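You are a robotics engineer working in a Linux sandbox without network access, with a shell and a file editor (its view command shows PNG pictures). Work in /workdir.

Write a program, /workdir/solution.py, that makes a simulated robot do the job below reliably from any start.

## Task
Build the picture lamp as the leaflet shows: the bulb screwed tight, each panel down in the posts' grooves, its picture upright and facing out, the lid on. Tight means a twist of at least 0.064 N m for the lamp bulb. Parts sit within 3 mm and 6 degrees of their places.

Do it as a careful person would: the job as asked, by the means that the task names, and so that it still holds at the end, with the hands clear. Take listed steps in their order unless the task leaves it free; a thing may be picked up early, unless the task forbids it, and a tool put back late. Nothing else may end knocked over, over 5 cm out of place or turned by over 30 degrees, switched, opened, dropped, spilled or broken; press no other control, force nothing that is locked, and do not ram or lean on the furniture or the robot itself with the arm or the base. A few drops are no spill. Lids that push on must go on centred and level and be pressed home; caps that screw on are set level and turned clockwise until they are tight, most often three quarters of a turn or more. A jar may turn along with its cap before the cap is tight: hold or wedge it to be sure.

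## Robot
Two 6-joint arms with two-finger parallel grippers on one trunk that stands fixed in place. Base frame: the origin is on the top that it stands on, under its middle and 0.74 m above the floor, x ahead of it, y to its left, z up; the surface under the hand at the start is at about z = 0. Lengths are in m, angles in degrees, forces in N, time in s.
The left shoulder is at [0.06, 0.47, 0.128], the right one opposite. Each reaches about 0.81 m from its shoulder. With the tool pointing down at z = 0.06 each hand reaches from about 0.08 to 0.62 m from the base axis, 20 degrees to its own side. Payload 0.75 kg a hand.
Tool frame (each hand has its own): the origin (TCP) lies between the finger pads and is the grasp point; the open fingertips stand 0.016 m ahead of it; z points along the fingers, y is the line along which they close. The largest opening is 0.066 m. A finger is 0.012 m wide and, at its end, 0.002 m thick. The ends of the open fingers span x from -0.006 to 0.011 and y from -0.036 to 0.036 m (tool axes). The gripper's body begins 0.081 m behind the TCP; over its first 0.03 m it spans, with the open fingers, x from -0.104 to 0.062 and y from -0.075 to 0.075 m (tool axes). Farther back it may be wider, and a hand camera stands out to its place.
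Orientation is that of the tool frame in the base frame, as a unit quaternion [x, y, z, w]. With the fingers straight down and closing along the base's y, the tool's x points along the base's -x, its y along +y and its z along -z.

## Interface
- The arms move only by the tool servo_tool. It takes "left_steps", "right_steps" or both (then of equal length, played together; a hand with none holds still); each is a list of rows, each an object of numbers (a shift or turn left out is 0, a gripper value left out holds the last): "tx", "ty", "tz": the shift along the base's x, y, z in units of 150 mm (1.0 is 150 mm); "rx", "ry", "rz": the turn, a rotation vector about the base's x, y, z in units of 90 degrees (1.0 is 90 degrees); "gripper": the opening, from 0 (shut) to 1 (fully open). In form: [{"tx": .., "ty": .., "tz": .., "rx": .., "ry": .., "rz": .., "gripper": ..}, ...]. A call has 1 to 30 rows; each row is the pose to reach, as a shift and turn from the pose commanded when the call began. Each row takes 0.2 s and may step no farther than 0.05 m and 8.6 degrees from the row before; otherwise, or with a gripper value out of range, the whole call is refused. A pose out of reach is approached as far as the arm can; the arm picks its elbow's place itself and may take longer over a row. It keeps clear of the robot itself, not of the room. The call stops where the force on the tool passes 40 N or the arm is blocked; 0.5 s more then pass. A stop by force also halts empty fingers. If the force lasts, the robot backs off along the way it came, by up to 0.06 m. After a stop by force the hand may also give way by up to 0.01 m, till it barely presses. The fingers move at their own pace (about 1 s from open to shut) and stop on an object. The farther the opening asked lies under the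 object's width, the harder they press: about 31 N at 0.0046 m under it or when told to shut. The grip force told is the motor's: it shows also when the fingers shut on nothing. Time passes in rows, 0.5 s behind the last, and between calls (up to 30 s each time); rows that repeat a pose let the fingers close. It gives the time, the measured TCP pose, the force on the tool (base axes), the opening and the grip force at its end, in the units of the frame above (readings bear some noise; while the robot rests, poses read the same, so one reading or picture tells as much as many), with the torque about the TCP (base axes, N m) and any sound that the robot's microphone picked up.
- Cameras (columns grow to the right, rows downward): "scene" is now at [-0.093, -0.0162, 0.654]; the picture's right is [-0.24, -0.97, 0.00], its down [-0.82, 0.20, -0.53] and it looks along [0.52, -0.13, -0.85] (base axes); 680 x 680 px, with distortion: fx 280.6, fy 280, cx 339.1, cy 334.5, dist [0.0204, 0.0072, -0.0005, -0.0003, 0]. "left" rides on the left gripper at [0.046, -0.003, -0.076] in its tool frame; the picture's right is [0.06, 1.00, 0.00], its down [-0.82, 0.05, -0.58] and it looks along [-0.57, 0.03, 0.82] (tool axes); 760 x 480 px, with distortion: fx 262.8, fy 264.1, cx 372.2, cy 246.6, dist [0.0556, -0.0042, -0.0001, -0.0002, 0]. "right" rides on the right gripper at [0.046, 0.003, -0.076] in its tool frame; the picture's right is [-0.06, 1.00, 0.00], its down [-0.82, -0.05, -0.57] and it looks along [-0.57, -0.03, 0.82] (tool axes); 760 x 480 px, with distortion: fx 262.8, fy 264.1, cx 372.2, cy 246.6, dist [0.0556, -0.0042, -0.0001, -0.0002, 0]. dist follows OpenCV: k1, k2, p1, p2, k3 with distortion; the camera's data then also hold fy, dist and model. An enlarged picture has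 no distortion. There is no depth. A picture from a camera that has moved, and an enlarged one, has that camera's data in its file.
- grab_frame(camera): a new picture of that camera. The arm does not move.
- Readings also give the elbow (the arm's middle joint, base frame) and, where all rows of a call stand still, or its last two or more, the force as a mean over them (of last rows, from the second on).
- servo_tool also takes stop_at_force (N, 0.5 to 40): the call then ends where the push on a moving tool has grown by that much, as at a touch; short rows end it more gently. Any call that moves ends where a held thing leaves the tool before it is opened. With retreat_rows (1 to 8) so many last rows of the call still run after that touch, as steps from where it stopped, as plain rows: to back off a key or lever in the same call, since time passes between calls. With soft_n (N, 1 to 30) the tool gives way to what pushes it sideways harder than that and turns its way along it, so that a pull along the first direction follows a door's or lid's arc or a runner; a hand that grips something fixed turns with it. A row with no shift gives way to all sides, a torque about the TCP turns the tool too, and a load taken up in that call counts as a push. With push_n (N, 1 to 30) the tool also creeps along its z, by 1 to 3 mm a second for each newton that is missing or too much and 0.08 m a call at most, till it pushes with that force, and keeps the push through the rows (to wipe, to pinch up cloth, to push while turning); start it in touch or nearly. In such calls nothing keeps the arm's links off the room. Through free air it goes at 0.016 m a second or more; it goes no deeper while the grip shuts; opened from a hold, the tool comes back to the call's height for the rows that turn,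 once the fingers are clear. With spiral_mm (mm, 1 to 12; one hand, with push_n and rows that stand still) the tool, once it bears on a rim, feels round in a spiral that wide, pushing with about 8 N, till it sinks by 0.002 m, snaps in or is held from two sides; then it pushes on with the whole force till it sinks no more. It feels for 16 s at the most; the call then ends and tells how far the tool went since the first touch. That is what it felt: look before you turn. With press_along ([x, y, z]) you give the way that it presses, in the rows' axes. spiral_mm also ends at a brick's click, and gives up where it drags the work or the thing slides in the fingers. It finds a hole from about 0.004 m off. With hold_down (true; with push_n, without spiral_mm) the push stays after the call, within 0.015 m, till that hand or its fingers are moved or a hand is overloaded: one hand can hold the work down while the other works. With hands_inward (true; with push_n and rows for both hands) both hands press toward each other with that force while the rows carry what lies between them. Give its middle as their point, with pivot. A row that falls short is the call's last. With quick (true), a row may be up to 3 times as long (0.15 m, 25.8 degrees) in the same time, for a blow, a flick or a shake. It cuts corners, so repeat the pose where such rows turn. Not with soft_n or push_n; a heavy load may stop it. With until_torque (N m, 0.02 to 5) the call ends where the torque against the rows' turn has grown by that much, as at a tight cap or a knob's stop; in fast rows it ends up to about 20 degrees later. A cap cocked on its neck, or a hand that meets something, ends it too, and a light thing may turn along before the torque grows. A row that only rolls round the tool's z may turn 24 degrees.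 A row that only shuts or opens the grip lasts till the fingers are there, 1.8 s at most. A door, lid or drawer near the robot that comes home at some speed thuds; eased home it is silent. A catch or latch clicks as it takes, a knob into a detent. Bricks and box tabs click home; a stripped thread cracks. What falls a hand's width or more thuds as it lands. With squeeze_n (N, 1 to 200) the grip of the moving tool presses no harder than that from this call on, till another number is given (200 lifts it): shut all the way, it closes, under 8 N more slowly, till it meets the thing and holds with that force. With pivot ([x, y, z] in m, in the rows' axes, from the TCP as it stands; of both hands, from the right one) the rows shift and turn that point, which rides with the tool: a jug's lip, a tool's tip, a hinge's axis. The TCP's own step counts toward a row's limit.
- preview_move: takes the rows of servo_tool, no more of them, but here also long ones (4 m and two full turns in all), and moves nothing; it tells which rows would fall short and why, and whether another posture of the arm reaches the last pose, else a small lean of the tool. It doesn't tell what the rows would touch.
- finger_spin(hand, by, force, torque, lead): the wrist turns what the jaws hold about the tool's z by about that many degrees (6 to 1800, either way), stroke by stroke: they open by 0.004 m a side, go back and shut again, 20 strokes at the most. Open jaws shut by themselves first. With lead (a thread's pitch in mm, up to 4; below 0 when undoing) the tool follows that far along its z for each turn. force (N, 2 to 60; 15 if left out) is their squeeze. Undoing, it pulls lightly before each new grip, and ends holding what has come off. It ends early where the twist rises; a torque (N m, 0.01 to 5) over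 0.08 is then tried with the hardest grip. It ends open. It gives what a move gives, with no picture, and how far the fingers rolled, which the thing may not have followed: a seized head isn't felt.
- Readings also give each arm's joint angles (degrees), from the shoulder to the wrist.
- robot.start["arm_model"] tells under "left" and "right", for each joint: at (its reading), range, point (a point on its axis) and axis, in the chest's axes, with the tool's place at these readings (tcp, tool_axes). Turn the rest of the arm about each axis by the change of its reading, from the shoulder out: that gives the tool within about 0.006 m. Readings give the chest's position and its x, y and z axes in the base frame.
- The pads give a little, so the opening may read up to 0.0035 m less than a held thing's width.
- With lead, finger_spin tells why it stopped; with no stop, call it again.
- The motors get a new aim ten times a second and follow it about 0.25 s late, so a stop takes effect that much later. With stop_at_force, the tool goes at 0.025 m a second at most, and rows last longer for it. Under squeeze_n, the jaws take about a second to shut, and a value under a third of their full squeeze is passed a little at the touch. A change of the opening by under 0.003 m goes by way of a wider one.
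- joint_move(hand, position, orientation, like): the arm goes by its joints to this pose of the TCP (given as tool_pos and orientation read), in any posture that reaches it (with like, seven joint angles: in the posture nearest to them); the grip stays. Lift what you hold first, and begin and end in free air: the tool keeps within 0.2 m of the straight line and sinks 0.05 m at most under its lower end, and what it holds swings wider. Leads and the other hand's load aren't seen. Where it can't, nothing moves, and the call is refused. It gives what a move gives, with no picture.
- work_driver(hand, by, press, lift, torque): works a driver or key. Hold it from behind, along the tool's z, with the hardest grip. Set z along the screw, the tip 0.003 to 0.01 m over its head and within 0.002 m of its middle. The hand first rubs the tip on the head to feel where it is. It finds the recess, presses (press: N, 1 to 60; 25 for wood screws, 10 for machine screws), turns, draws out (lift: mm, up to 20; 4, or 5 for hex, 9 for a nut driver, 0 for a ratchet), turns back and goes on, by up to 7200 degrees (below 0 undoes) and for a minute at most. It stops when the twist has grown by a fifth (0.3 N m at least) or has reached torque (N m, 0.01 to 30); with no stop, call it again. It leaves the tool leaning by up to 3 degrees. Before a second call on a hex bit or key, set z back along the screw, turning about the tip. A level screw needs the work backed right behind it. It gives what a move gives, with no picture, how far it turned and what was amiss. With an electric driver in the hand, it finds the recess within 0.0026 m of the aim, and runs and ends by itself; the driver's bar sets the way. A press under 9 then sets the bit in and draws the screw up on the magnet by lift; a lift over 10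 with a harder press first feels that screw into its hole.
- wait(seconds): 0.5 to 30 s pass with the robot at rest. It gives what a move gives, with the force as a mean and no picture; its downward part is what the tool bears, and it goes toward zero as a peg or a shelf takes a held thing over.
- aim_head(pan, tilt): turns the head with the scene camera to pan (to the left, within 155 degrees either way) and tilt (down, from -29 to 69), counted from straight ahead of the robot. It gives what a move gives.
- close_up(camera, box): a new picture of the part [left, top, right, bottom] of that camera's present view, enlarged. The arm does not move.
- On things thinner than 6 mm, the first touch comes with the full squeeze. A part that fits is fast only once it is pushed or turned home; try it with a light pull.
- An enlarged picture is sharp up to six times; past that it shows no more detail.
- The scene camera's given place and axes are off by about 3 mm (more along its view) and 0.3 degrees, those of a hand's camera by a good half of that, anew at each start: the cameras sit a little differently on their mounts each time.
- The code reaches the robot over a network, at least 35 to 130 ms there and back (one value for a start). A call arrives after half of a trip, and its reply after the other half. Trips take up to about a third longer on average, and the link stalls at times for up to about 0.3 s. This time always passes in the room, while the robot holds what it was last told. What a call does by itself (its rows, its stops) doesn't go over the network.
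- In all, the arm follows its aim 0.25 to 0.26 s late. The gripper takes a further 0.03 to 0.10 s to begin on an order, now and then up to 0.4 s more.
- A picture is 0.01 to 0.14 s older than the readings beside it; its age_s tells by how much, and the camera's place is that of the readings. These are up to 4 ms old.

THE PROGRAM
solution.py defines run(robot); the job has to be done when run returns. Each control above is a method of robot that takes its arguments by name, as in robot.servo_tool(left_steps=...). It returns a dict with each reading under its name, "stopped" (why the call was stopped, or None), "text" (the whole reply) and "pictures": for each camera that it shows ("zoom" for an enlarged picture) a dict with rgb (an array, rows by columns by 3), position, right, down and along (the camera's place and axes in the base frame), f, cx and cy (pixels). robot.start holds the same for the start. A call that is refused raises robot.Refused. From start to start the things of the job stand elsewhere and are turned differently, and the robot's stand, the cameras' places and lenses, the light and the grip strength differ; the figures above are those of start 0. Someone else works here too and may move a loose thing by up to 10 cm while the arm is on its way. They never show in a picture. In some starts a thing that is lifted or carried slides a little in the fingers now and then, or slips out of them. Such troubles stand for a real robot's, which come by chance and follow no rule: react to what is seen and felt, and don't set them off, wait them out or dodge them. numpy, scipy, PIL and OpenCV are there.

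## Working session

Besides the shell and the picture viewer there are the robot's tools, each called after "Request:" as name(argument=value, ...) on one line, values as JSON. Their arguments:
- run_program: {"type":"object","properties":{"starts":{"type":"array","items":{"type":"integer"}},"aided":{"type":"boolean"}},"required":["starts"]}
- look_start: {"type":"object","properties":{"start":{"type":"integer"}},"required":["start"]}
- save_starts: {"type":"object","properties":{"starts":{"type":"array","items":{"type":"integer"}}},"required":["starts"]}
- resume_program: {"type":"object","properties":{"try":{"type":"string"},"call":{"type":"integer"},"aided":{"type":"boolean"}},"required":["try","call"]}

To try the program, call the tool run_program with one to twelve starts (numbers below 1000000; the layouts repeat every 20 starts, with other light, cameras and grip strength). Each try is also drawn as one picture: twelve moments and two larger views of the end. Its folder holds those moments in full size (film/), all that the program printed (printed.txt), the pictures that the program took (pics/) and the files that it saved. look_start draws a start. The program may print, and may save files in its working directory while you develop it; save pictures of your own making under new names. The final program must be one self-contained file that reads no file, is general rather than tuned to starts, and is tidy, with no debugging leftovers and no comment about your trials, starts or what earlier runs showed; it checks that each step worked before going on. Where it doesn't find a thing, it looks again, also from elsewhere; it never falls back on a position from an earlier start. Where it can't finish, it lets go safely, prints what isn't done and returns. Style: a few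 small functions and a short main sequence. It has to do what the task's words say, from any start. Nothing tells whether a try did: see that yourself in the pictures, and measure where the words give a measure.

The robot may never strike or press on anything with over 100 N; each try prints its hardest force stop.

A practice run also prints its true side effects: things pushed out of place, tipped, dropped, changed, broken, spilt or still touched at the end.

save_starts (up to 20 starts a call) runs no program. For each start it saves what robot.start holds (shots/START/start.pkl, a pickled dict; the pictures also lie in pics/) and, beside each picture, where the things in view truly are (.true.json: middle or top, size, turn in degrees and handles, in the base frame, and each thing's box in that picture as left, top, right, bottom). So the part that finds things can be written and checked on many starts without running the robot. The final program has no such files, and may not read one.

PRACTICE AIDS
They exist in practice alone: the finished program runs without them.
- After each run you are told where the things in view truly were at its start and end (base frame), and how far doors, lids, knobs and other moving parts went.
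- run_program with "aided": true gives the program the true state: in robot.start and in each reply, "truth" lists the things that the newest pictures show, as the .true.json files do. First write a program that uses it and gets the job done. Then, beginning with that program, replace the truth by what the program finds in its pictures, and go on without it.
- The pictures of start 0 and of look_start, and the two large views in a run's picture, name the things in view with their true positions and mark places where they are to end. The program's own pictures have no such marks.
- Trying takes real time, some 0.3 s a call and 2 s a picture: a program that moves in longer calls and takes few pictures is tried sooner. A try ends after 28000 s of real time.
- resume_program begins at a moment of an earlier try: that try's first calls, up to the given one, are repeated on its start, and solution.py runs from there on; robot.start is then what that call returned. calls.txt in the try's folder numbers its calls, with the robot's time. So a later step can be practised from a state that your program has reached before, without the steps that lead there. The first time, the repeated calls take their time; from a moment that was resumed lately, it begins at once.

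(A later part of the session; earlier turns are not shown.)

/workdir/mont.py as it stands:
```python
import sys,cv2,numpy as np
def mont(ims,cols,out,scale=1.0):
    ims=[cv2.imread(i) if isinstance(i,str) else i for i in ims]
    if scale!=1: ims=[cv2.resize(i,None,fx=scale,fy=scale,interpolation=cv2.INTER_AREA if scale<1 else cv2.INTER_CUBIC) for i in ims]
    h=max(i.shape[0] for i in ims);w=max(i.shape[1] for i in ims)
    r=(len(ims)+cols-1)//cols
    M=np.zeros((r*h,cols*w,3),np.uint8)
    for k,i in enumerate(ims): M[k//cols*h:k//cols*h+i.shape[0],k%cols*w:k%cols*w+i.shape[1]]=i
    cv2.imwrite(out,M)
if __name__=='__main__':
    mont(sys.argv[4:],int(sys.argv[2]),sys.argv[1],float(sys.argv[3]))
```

Request:
run_program(starts=[427,428,429,430,431,432,433,434,435,436,437,438])

```text
start 427: the program ran to its end; ended at 770 s after 417 calls; force stops 0; side effects: none; picture: runs/050_start427/film.png
truly, at the start (base frame, m): lamp base middle [0.338, -0.069, 0.022], turned 163.0 degrees; corner post middle [0.24, -0.182, 0.053], turned 90.0 degrees; corner post middle [0.24, -0.229, 0.053], turned 90.0 degrees; corner post middle [0.24, -0.276, 0.053], turned 0.0 degrees; corner post middle [0.24, -0.323, 0.053], turned -90.0 degrees; white picture panel middle [0.371, 0.06, 0.044], turned -90.0 degrees; yellow picture panel middle [0.241, 0.165, 0.044], turned -90.0 degrees; blue picture panel middle [0.241, 0.06, 0.044], turned -90.0 degrees; green picture panel middle [0.371, 0.165, 0.044], turned -90.0 degrees; lamp lid middle [0.096, -0.238, 0.021], turned -71.0 degrees; lamp bulb middle [0.324, -0.237, 0.033], turned 136.0 degrees; wiring chart middle [0.47, -0.496, 0.098], turned 0.0 degrees; leaflet middle [0.543, -0.019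, 0.133], turned -87.0 degrees; sun gear middle [0.32, 0.395, 0.028], turned -90.0 degrees; shaft cap middle [0.24, 0.405, 0.006], turned 0.0 degrees
truly, at the end (base frame, m): lamp base middle [0.16, -0.003, 0.022], turned 87.0 degrees; corner post middle [0.122, 0.039, 0.062], turned 86.0 degrees; corner post middle [0.202, 0.035, 0.062], turned -3.0 degrees; corner post middle [0.118, -0.041, 0.062], turned 177.0 degrees; corner post middle [0.198, -0.045, 0.062], turned -93.0 degrees; white picture panel middle [0.202, -0.005, 0.067], turned 87.0 degrees; yellow picture panel middle [0.162, 0.038, 0.067], turned 177.0 degrees; blue picture panel middle [0.119, -0.001, 0.067], turned -93.0 degrees; green picture panel middle [0.158, -0.045, 0.067], turned -3.0 degrees; lamp lid middle [0.16, -0.003, 0.123], turned -93.0 degrees; lamp bulb middle [0.16, -0.003, 0.06], turned 118.0 degrees; shaft cap middle [0.24, 0.405, 0.006], turned 0.0 degrees; sun gear middle [0.32, 0.395, 0.028], turned -90.0 degrees; planet gear middle [0.232, 0.479, 0.009], turned -68.0 degrees; planet gear middle [0.298, 0.459, 0.009], turned -68.0 degrees; gearbox crank middle [0.41, 0.4, 0.016], turned -20.0 degrees
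The lamp is built.

start 428: the program ran to its end; ended at 767 s after 409 calls; force stops 0; side effects: none; picture: runs/050_start428/film.png
truly, at the start (base frame, m): lamp base middle [0.382, 0.006, 0.022], turned 58.0 degrees; corner post middle [0.24, -0.082, 0.053], turned 90.0 degrees; corner post middle [0.24, -0.129, 0.053], turned 90.0 degrees; corner post middle [0.24, -0.176, 0.053], turned 0.0 degrees; corner post middle [0.24, -0.223, 0.053], turned -90.0 degrees; white picture panel middle [0.371, 0.16, 0.044], turned -90.0 degrees; yellow picture panel middle [0.241, 0.265, 0.044], turned -90.0 degrees; blue picture panel middle [0.241, 0.16, 0.044], turned -90.0 degrees; green picture panel middle [0.371, 0.265, 0.044], turned -90.0 degrees; lamp lid middle [0.109, -0.108, 0.021], turned -71.0 degrees; lamp bulb middle [0.325, -0.222, 0.033], turned 14.0 degrees; leaflet middle [0.601, 0.018, 0.133], turned -97.0 degrees; wiring chart middle [0.47, -0.396, 0.098], turned 0.0 degrees; sun gear middle [0.32, 0.495, 0.028], turned -90.0 degrees
truly, at the end (base frame, m): lamp base middle [0.198, 0.011, 0.022], turned 22.0 degrees; corner post middle [0.146, 0.033, 0.062], turned 112.0 degrees; corner post middle [0.251, -0.011, 0.062], turned -68.0 degrees; corner post middle [0.176, -0.042, 0.062], turned -158.0 degrees; white picture panel middle [0.16, -0.005, 0.067], turned -68.0 degrees; yellow picture panel middle [0.214, -0.028, 0.067], turned 22.0 degrees; green picture panel middle [0.183, 0.049, 0.067], turned -158.0 degrees; lamp lid middle [0.198, 0.011, 0.123], turned -68.0 degrees; lamp bulb middle [0.198, 0.011, 0.06], turned 36.0 degrees; shaft cap middle [0.24, 0.505, 0.006], turned 0.0 degrees; sun gear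 middle [0.32, 0.495, 0.028], turned -90.0 degrees; wiring chart middle [0.47, -0.396, 0.098], turned 0.0 degrees; planet gear middle [0.298, 0.559, 0.009], turned -68.0 degrees; planet gear middle [0.232, 0.579, 0.009], turned -68.0 degrees; gearbox crank middle [0.41, 0.5, 0.016], turned -20.0 degrees; middle carrier middle [0.383, 0.582, 0.02], turned -70.0 degrees
The lamp is built.

start 429: the program ran to its end; ended at 742 s after 405 calls; force stops 0; side effects: none; picture: runs/050_start429/film.png
truly, at the start (base frame, m): lamp base middle [0.332, -0.059, 0.022], turned 97.0 degrees; corner post middle [0.24, -0.082, 0.053], turned 90.0 degrees; corner post middle [0.24, -0.129, 0.053], turned 90.0 degrees; corner post middle [0.24, -0.176, 0.053], turned 0.0 degrees; corner post middle [0.24, -0.223, 0.053], turned -90.0 degrees; white picture panel middle [0.371, 0.16, 0.044], turned -90.0 degrees; yellow picture panel middle [0.241, 0.265, 0.044], turned -90.0 degrees; blue picture panel middle [0.241, 0.16, 0.044], turned -90.0 degrees; green picture panel middle [0.371, 0.265, 0.044], turned -90.0 degrees; lamp lid middle [0.376, -0.207, 0.021], turned -154.0 degrees; lamp bulb middle [0.092, -0.225, 0.033], turned -33.0 degrees; leaflet middle [0.57, -0.066, 0.133], turned -88.0 degrees; wiring chart middle [0.47, -0.396, 0.098], turned 0.0 degrees
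truly, at the end (base frame, m): lamp base middle [0.172, -0.006, 0.022], turned -137.0 degrees; corner post middle [0.174, 0.05, 0.062], turned 44.0 degrees; corner post middle [0.115, -0.004, 0.062], turned 133.0 degrees; corner post middle [0.228, -0.008, 0.062], turned -47.0 degrees; corner post middle [0.17, -0.063, 0.062], turned -137.0 degrees; white picture panel middle [0.141, -0.035, 0.067], turned -47.0 degrees; yellow picture panel middle [0.2, -0.037, 0.067], turned 43.0 degrees; green picture panel middle [0.144, 0.024, 0.067], turned -137.0 degrees; lamp lid middle [0.173, -0.006, 0.123], turned -47.0 degrees; shaft cap middle [0.24, 0.505, 0.006], turned 0.0 degrees; sun gear middle [0.32, 0.495, 0.028], turned -90.0 degrees; wiring chart middle [0.47, -0.396, 0.098], turned 0.0 degrees; planet gear middle [0.298, 0.559, 0.009], turned -68.0 degrees; planet gear middle [0.232, 0.579, 0.009], turned -68.0 degrees; gearbox crank middle [0.41, 0.5, 0.016], turned -20.0 degrees; middle carrier middle [0.383, 0.582, 0.02], turned -70.0 degrees
The lamp is built.

start 430: the program ran to its end; ended at 740 s after 414 calls; force stops 0; side effects: none; picture: runs/050_start430/film.png
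truly, at the start (base frame, m): lamp base middle [0.136, -0.011, 0.022], turned 81.0 degrees; corner post middle [0.24, -0.132, 0.053], turned 90.0 degrees; corner post middle [0.24, -0.179, 0.053], turned 90.0 degrees; corner post middle [0.24, -0.226, 0.053], turned 0.0 degrees; corner post middle [0.24, -0.273, 0.053], turned -90.0 degrees; white picture panel middle [0.371, 0.11, 0.044], turned -90.0 degrees; yellow picture panel middle [0.241, 0.215, 0.044], turned -90.0 degrees; blue picture panel middle [0.241, 0.11, 0.044], turned -90.0 degrees; green picture panel middle [0.371, 0.215, 0.044], turned -90.0 degrees; lamp lid middle [0.346, -0.111, 0.021], turned -98.0 degrees; lamp bulb middle [0.324, -0.311, 0.033], turned 71.0 degrees; wiring chart middle [0.47, -0.446, 0.098], turned 0.0 degrees; leaflet middle [0.638, -0.064, 0.133], turned -81.0 degrees; sun gear middle [0.32, 0.445, 0.028], turned -90.0 degrees; gearbox crank middle [0.41, 0.45, 0.016], turned -20.0 degrees
truly, at the end (base frame, m): lamp base middle [0.169, -0.002, 0.022], turned 39.0 degrees; corner post middle [0.175, 0.054, 0.062], turned 39.0 degrees; corner post middle [0.113, 0.003, 0.062], turned 129.0 degrees; corner post middle [0.225, -0.008, 0.062], turned -51.0 degrees; corner post middle [0.163, -0.059, 0.062], turned -141.0 degrees; white picture panel middle [0.195, -0.035, 0.067], turned 39.0 degrees; blue picture panel middle [0.143, 0.029, 0.067], turned -141.0 degrees; green picture panel middle [0.136, -0.028, 0.067], turned -51.0 degrees; lamp lid middle [0.169, -0.002, 0.123], turned -141.0 degrees; shaft cap middle [0.24, 0.455, 0.006], turned 0.0 degrees; sun gear middle [0.32, 0.445, 0.028], turned -90.0 degrees; planet gear middle [0.298, 0.509, 0.009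], turned -68.0 degrees; planet gear middle [0.232, 0.529, 0.009], turned -68.0 degrees; wiring chart middle [0.47, -0.446, 0.098], turned 0.0 degrees; gearbox crank middle [0.41, 0.45, 0.016], turned -20.0 degrees; middle carrier middle [0.383, 0.532, 0.02], turned -70.0 degrees
The lamp is built.

start 431: the program ran to its end; ended at 762 s after 414 calls; force stops 0; side effects: none; picture: runs/050_start431/film.png
truly, at the start (base frame, m): lamp base middle [0.176, -0.029, 0.022], turned 151.0 degrees; corner post middle [0.24, -0.132, 0.053], turned 90.0 degrees; corner post middle [0.24, -0.179, 0.053], turned 90.0 degrees; corner post middle [0.24, -0.226, 0.053], turned 0.0 degrees; corner post middle [0.24, -0.273, 0.053], turned -90.0 degrees; white picture panel middle [0.371, 0.11, 0.044], turned -90.0 degrees; yellow picture panel middle [0.241, 0.215, 0.044], turned -90.0 degrees; blue picture panel middle [0.241, 0.11, 0.044], turned -90.0 degrees; green picture panel middle [0.371, 0.215, 0.044], turned -90.0 degrees; lamp lid middle [0.375, -0.148, 0.021], turned -122.0 degrees; lamp bulb middle [0.109, -0.308, 0.033], turned 118.0 degrees; leaflet middle [0.629, 0.011, 0.133], turned -93.0 degrees; wiring chart middle [0.47, -0.446, 0.098], turned 0.0 degrees
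truly, at the end (base frame, m): lamp base middle [0.173, -0.006, 0.022], turned 131.0 degrees; corner post middle [0.177, 0.051, 0.062], turned 41.0 degrees; corner post middle [0.117, -0.001, 0.062], turned 131.0 degrees; corner post middle [0.229, -0.01, 0.062], turned -49.0 degrees; corner post middle [0.169, -0.062, 0.062], turned -139.0 degrees; white picture panel middle [0.2, -0.037, 0.067], turned 41.0 degrees; yellow picture panel middle [0.205, 0.021, 0.067], turned 131.0 degrees; blue picture panel middle [0.146, 0.026, 0.067], turned -140.0 degrees; green picture panel middle [0.142, -0.033, 0.067], turned -49.0 degrees; lamp lid middle [0.173, -0.006, 0.123], turned -139.0 degrees; shaft cap middle [0.24, 0.455, 0.006], turned 0.0 degrees; sun gear middle [0.32, 0.445, 0.028], turned -90.0 degrees; planet gear middle [0.298, 0.509, 0.009], turned -68.0 degrees; planet gear middle [0.232, 0.529, 0.009], turned -68.0 degrees; wiring chart middle [0.47, -0.446, 0.098], turned 0.0 degrees; gearbox crank middle [0.41, 0.45, 0.016], turned -20.0 degrees
The lamp is built.

start 432: the program ran to its end; ended at 722 s after 413 calls; force stops 0; side effects: none; picture: runs/050_start432/film.png
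truly, at the start (base frame, m): lamp base middle [0.316, -0.09, 0.022], turned 6.0 degrees; corner post middle [0.19, -0.182, 0.053], turned 90.0 degrees; corner post middle [0.19, -0.229, 0.053], turned 90.0 degrees; corner post middle [0.19, -0.276, 0.053], turned 0.0 degrees; corner post middle [0.19, -0.323, 0.053], turned -90.0 degrees; white picture panel middle [0.321, 0.06, 0.044], turned -90.0 degrees; yellow picture panel middle [0.191, 0.165, 0.044], turned -90.0 degrees; blue picture panel middle [0.191, 0.06, 0.044], turned -90.0 degrees; green picture panel middle [0.321, 0.165, 0.044], turned -90.0 degrees; lamp lid middle [0.081, -0.222, 0.021], turned -144.0 degrees; lamp bulb middle [0.154, -0.098, 0.033], turned -167.0 degrees; wiring chart middle [0.42, -0.496, 0.098], turned 0.0 degrees; leaflet middle [0.545, -0.125, 0.133], turned -96.0 degrees; sun gear middle [0.27, 0.395, 0.028], turned -90.0 degrees; gearbox crank middle [0.36, 0.4, 0.016], turned -20.0 degrees
truly, at the end (base frame, m): lamp base middle [0.259, -0.039, 0.022], turned 28.0 degrees; corner post middle [0.275, 0.015, 0.062], turned 28.0 degrees; corner post middle [0.205, -0.022, 0.062], turned 118.0 degrees; corner post middle [0.313, -0.055, 0.062], turned -62.0 degrees; corner post middle [0.242, -0.093, 0.062], turned -152.0 degrees; white picture panel middle [0.239, -0.002, 0.067], turned -152.0 degrees; yellow picture panel middle [0.222, -0.058, 0.067], turned -62.0 degrees; blue picture panel middle [0.278, -0.075, 0.067], turned 28.0 degrees; green picture panel middle [0.295, -0.019, 0.067], turned 118.0 degrees; lamp lid middle [0.259, -0.038, 0.123], turned -152.0 degrees; sun gear middle [0.27, 0.395, 0.028], turned -90.0 degrees; shaft cap middle [0.19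, 0.405, 0.006], turned 0.0 degrees; planet gear middle [0.248, 0.459, 0.009], turned -68.0 degrees; gearbox crank middle [0.36, 0.4, 0.016], turned -20.0 degrees; planet gear middle [0.182, 0.479, 0.009], turned -68.0 degrees; middle carrier middle [0.333, 0.482, 0.02], turned -70.0 degrees
The lamp is built.

start 433: the program ran to its end; ended at 782 s after 424 calls; force stops 0; side effects: none; picture: runs/050_start433/film.png
truly, at the start (base frame, m): lamp base middle [0.179, -0.026, 0.022], turned 105.0 degrees; corner post middle [0.24, -0.132, 0.053], turned 90.0 degrees; corner post middle [0.24, -0.179, 0.053], turned 90.0 degrees; corner post middle [0.24, -0.226, 0.053], turned 0.0 degrees; corner post middle [0.24, -0.273, 0.053], turned -90.0 degrees; white picture panel middle [0.371, 0.11, 0.044], turned -90.0 degrees; yellow picture panel middle [0.241, 0.215, 0.044], turned -90.0 degrees; blue picture panel middle [0.241, 0.11, 0.044], turned -90.0 degrees; green picture panel middle [0.371, 0.215, 0.044], turned -90.0 degrees; lamp lid middle [0.388, -0.16, 0.021], turned 123.0 degrees; lamp bulb middle [0.136, -0.146, 0.033], turned 178.0 degrees; leaflet middle [0.611, 0.022, 0.133], turned -90.0 degrees; wiring chart middle [0.47, -0.446, 0.098], turned 0.0 degrees; sun gear middle [0.32, 0.445, 0.028], turned -90.0 degrees; gearbox crank middle [0.41, 0.45, 0.016], turned -20.0 degrees
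truly, at the end (base frame, m): lamp base middle [0.174, 0.002, 0.022], turned 125.0 degrees; corner post middle [0.184, 0.058, 0.062], turned 35.0 degrees; corner post middle [0.118, 0.012, 0.062], turned 125.0 degrees; corner post middle [0.23, -0.008, 0.062], turned -55.0 degrees; corner post middle [0.164, -0.054, 0.062], turned -145.0 degrees; white picture panel middle [0.208, 0.026, 0.067], turned 125.0 degrees; yellow picture panel middle [0.15, 0.036, 0.067], turned -145.0 degrees; blue picture panel middle [0.14, -0.021, 0.067], turned -55.0 degrees; green picture panel middle [0.198, -0.032, 0.067], turned 35.0 degrees; lamp lid middle [0.174, 0.002, 0.123], turned 125.0 degrees; shaft cap middle [0.24, 0.455, 0.006], turned 0.0 degrees; sun gear middle [0.32, 0.445, 0.028], turned -90.0 degrees; planet gear middle [0.298, 0.509, 0.009], turned -68.0 degrees; planet gear middle [0.232, 0.529, 0.009], turned -68.0 degrees; wiring chart middle [0.47, -0.446, 0.098], turned 0.0 degrees; gearbox crank middle [0.41, 0.45, 0.016], turned -20.0 degrees
The lamp is built.

start 434: the program ran to its end; ended at 784 s after 431 calls; force stops 0; side effects: none; picture: runs/050_start434/film.png
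truly, at the start (base frame, m): lamp base middle [0.389, -0.085, 0.022], turned 136.0 degrees; corner post middle [0.24, -0.132, 0.053], turned 90.0 degrees; corner post middle [0.24, -0.179, 0.053], turned 90.0 degrees; corner post middle [0.24, -0.226, 0.053], turned 0.0 degrees; corner post middle [0.24, -0.273, 0.053], turned -90.0 degrees; white picture panel middle [0.371, 0.11, 0.044], turned -90.0 degrees; yellow picture panel middle [0.241, 0.215, 0.044], turned -90.0 degrees; blue picture panel middle [0.241, 0.11, 0.044], turned -90.0 degrees; green picture panel middle [0.371, 0.215, 0.044], turned -90.0 degrees; lamp lid middle [0.373, -0.282, 0.021], turned 153.0 degrees; lamp bulb middle [0.174, -0.219, 0.033], turned -95.0 degrees; leaflet middle [0.594, 0.053, 0.133], turned -93.0 degrees; wiring chart middle [0.47, -0.446, 0.098], turned 0.0 degrees; sun gear middle [0.32, 0.445, 0.028], turned -90.0 degrees; gearbox crank middle [0.41, 0.45, 0.016], turned -20.0 degrees
truly, at the end (base frame, m): lamp base middle [0.167, 0.001, 0.022], turned 133.0 degrees; corner post middle [0.169, 0.057, 0.062], turned 43.0 degrees; corner post middle [0.11, 0.003, 0.062], turned 133.0 degrees; corner post middle [0.223, -0.001, 0.062], turned -47.0 degrees; corner post middle [0.165, -0.056, 0.062], turned -137.0 degrees; white picture panel middle [0.136, -0.028, 0.067], turned -47.0 degrees; yellow picture panel middle [0.195, -0.03, 0.067], turned 43.0 degrees; green picture panel middle [0.138, 0.031, 0.067], turned -137.0 degrees; lamp lid middle [0.167, 0.001, 0.123], turned 133.0 degrees; shaft cap middle [0.24, 0.455, 0.006], turned 0.0 degrees; sun gear middle [0.32, 0.445, 0.028], turned -90.0 degrees; planet gear middle [0.298, 0.509, 0.009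], turned -68.0 degrees; planet gear middle [0.232, 0.529, 0.009], turned -68.0 degrees; wiring chart middle [0.47, -0.446, 0.098], turned 0.0 degrees; gearbox crank middle [0.41, 0.45, 0.016], turned -20.0 degrees; middle carrier middle [0.383, 0.532, 0.02], turned -70.0 degrees
The lamp is built.

start 435: the program ran to its end; ended at 826 s after 446 calls; force stops 0; side effects: none; picture: runs/050_start435/film.png
truly, at the start (base frame, m): lamp base middle [0.357, -0.087, 0.022], turned 92.0 degrees; corner post middle [0.24, -0.082, 0.053], turned 90.0 degrees; corner post middle [0.24, -0.129, 0.053], turned 90.0 degrees; corner post middle [0.24, -0.176, 0.053], turned 0.0 degrees; corner post middle [0.24, -0.223, 0.053], turned -90.0 degrees; white picture panel middle [0.371, 0.16, 0.044], turned -90.0 degrees; yellow picture panel middle [0.241, 0.265, 0.044], turned -90.0 degrees; blue picture panel middle [0.241, 0.16, 0.044], turned -90.0 degrees; green picture panel middle [0.371, 0.265, 0.044], turned -90.0 degrees; lamp lid middle [0.449, -0.222, 0.021], turned -77.0 degrees; lamp bulb middle [0.159, -0.067, 0.033], turned 29.0 degrees; leaflet middle [0.593, 0.152, 0.133], turned -72.0 degrees; wiring chart middle [0.47, -0.396, 0.098], turned 0.0 degrees; sun gear middle [0.32, 0.495, 0.028], turned -90.0 degrees
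truly, at the end (base frame, m): lamp base middle [0.174, 0.021, 0.022], turned 165.0 degrees; corner post middle [0.146, 0.07, 0.062], turned 75.0 degrees; corner post middle [0.224, 0.049, 0.062], turned -15.0 degrees; corner post middle [0.125, -0.007, 0.062], turned 164.0 degrees; corner post middle [0.202, -0.028, 0.062], turned -105.0 degrees; white picture panel middle [0.214, 0.01, 0.067], turned 75.0 degrees; blue picture panel middle [0.134, 0.032, 0.067], turned -105.0 degrees; green picture panel middle [0.164, -0.019, 0.067], turned -16.0 degrees; lamp lid middle [0.174, 0.021, 0.123], turned -16.0 degrees; shaft cap middle [0.24, 0.505, 0.006], turned 0.0 degrees; sun gear middle [0.32, 0.495, 0.028], turned -90.0 degrees; wiring chart middle [0.47, -0.396, 0.098], turned 0.0 degrees; planet gear middle [0.298, 0.559, 0.009], turned -68.0 degrees; planet gear middle [0.232, 0.579, 0.009], turned -68.0 degrees; gearbox crank middle [0.41, 0.5, 0.016], turned -20.0 degrees; middle carrier middle [0.383, 0.582, 0.02], turned -70.0 degrees
Trouble: the base is not where it was expected
The lamp is built.

start 436: the program ran to its end; ended at 789 s after 420 calls; force stops 0; side effects: none; picture: runs/050_start436/film.png
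truly, at the start (base frame, m): lamp base middle [0.07, 0.143, 0.022], turned 116.0 degrees; corner post middle [0.24, -0.032, 0.053], turned 90.0 degrees; corner post middle [0.24, -0.079, 0.053], turned 90.0 degrees; corner post middle [0.24, -0.126, 0.053], turned 0.0 degrees; corner post middle [0.24, -0.173, 0.053], turned -90.0 degrees; white picture panel middle [0.371, 0.21, 0.044], turned -90.0 degrees; yellow picture panel middle [0.241, 0.315, 0.044], turned -90.0 degrees; blue picture panel middle [0.241, 0.21, 0.044], turned -90.0 degrees; green picture panel middle [0.371, 0.315, 0.044], turned -90.0 degrees; lamp lid middle [0.387, -0.187, 0.021], turned -171.0 degrees; lamp bulb middle [0.473, -0.042, 0.033], turned -9.0 degrees; wiring chart middle [0.47, -0.346, 0.098], turned 0.0 degrees; sun gear middle [0.32, 0.545, 0.028], turned -90.0 degrees; shaft cap middle [0.24, 0.555, 0.006], turned 0.0 degrees; gearbox crank middle [0.41, 0.55, 0.016], turned -20.0 degrees; leaflet middle [0.626, 0.164, 0.133], turned -87.0 degrees
truly, at the end (base frame, m): lamp base middle [0.165, 0.019, 0.022], turned 148.0 degrees; corner post middle [0.152, 0.074, 0.062], turned 59.0 degrees; corner post middle [0.22, 0.032, 0.062], turned -31.0 degrees; corner post middle [0.11, 0.006, 0.062], turned 148.0 degrees; corner post middle [0.178, -0.036, 0.062], turned -122.0 degrees; white picture panel middle [0.187, 0.055, 0.067], turned 149.0 degrees; yellow picture panel middle [0.13, 0.041, 0.067], turned -122.0 degrees; blue picture panel middle [0.143, -0.016, 0.067], turned -32.0 degrees; green picture panel middle [0.201, -0.002, 0.067], turned 58.0 degrees; lamp lid middle [0.165, 0.02, 0.123], turned 58.0 degrees; wiring chart middle [0.47, -0.346,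 0.098], turned 0.0 degrees; sun gear middle [0.32, 0.545, 0.028], turned -90.0 degrees; shaft cap middle [0.24, 0.555, 0.006], turned 0.0 degrees; gearbox crank middle [0.41, 0.55, 0.016], turned -20.0 degrees; planet gear middle [0.298, 0.609, 0.009], turned -68.0 degrees; planet gear middle [0.232, 0.629, 0.009], turned -68.0 degrees
The lamp is built.

start 437: the program ran to its end; ended at 746 s after 412 calls; force stops 0; side effects: none; picture: runs/050_start437/film.png
truly, at the start (base frame, m): lamp base middle [0.412, -0.035, 0.022], turned 11.0 degrees; corner post middle [0.24, -0.132, 0.053], turned 90.0 degrees; corner post middle [0.24, -0.179, 0.053], turned 90.0 degrees; corner post middle [0.24, -0.226, 0.053], turned 0.0 degrees; corner post middle [0.24, -0.273, 0.053], turned -90.0 degrees; white picture panel middle [0.371, 0.11, 0.044], turned -90.0 degrees; yellow picture panel middle [0.241, 0.215, 0.044], turned -90.0 degrees; blue picture panel middle [0.241, 0.11, 0.044], turned -90.0 degrees; green picture panel middle [0.371, 0.215, 0.044], turned -90.0 degrees; lamp lid middle [0.343, -0.18, 0.021], turned 180.0 degrees; lamp bulb middle [0.422, -0.269, 0.033], turned 43.0 degrees; wiring chart middle [0.47, -0.446, 0.098], turned 0.0 degrees; leaflet middle [0.617, -0.029, 0.133], turned -84.0 degrees; sun gear middle [0.32, 0.445, 0.028], turned -90.0 degrees; gearbox crank middle [0.41, 0.45, 0.016], turned -20.0 degrees; shaft cap middle [0.24, 0.455, 0.006], turned 0.0 degrees
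truly, at the end (base frame, m): lamp base middle [0.171, -0.003, 0.022], turned 39.0 degrees; corner post middle [0.177, 0.053, 0.062], turned 40.0 degrees; corner post middle [0.115, 0.003, 0.062], turned 129.0 degrees; corner post middle [0.228, -0.009, 0.062], turned -51.0 degrees; corner post middle [0.166, -0.059, 0.062], turned -141.0 degrees; white picture panel middle [0.198, -0.035, 0.067], turned 40.0 degrees; blue picture panel middle [0.146, 0.029, 0.067], turned -141.0 degrees; green picture panel middle [0.139, -0.029, 0.067], turned -51.0 degrees; lamp lid middle [0.171, -0.002, 0.123], turned 129.0 degrees; lamp bulb middle [0.171, -0.003, 0.06], turned 80.0 degrees; shaft cap middle [0.24, 0.455, 0.006], turned 0.0 degrees; sun gear middle [0.32, 0.445, 0.028], turned -90.0 degrees; planet gear middle [0.298, 0.509, 0.009], turned -68.0 degrees; planet gear middle [0.232, 0.529, 0.009], turned -68.0 degrees; wiring chart middle [0.47, -0.446, 0.098], turned 0.0 degrees; gearbox crank middle [0.41, 0.45, 0.016], turned -20.0 degrees
The lamp is built.

start 438: the program ran to its end; ended at 808 s after 430 calls; force stops 0; side effects: none; picture: runs/050_start438/film.png
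truly, at the start (base frame, m): lamp base middle [0.382, -0.182, 0.022], turned -74.0 degrees; corner post middle [0.24, -0.032, 0.053], turned 90.0 degrees; corner post middle [0.24, -0.079, 0.053], turned 90.0 degrees; corner post middle [0.24, -0.126, 0.053], turned 0.0 degrees; corner post middle [0.24, -0.173, 0.053], turned -90.0 degrees; white picture panel middle [0.371, 0.21, 0.044], turned -90.0 degrees; yellow picture panel middle [0.241, 0.315, 0.044], turned -90.0 degrees; blue picture panel middle [0.241, 0.21, 0.044], turned -90.0 degrees; green picture panel middle [0.371, 0.315, 0.044], turned -90.0 degrees; lamp lid middle [0.108, 0.109, 0.021], turned 174.0 degrees; lamp bulb middle [0.323, -0.01, 0.033], turned -58.0 degrees; leaflet middle [0.533, 0.181, 0.133], turned -84.0 degrees; wiring chart middle [0.47, -0.346, 0.098], turned 0.0 degrees; sun gear middle [0.32, 0.545, 0.028], turned -90.0 degrees; gearbox crank middle [0.41, 0.55, 0.016], turned -20.0 degrees
truly, at the end (base frame, m): lamp base middle [0.152, -0.027, 0.022], turned -23.0 degrees; corner post middle [0.131, 0.025, 0.062], turned 67.0 degrees; corner post middle [0.205, -0.006, 0.062], turned -22.0 degrees; corner post middle [0.1, -0.049, 0.062], turned 158.0 degrees; corner post middle [0.174, -0.08, 0.062], turned -113.0 degrees; white picture panel middle [0.191, -0.044, 0.067], turned 67.0 degrees; yellow picture panel middle [0.169, 0.011, 0.067], turned 157.0 degrees; blue picture panel middle [0.114, -0.012, 0.067], turned -113.0 degrees; green picture panel middle [0.136, -0.066, 0.067], turned -23.0 degrees; lamp lid middle [0.153, -0.028, 0.123], turned 157.0 degrees; lamp bulb middle [0.152, -0.027, 0.06], turned -4.0 degrees; wiring chart middle [0.47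, -0.346, 0.098], turned 0.0 degrees; shaft cap middle [0.24, 0.555, 0.006], turned 0.0 degrees; sun gear middle [0.32, 0.545, 0.028], turned -90.0 degrees; leaflet middle [0.533, 0.181, 0.133], turned -84.0 degrees; planet gear middle [0.298, 0.609, 0.009], turned -68.0 degrees
The lamp is built.
```

```bash
cd /workdir; cat endpics.py; python endpics.py 050 v/end050.png
```

```text
import sys,glob,cv2,numpy as np
from mont import mont
ims=[]
for d in sorted(glob.glob(f'runs/{sys.argv[1]}*')):
    f=sorted(glob.glob(d+'/pics/*_zoom.png'))
    for k in (-4,-2):
        im=cv2.imread(f[k]);s=min(380/im.shape[1],330/im.shape[0])
        im=cv2.resize(im,None,fx=s,fy=s,interpolation=cv2.INTER_AREA)
        cv2.putText(im,d[-3:],(4,16),0,0.55,(255,255,0),2);ims.append(im)
mont(ims,4,sys.argv[2])
```

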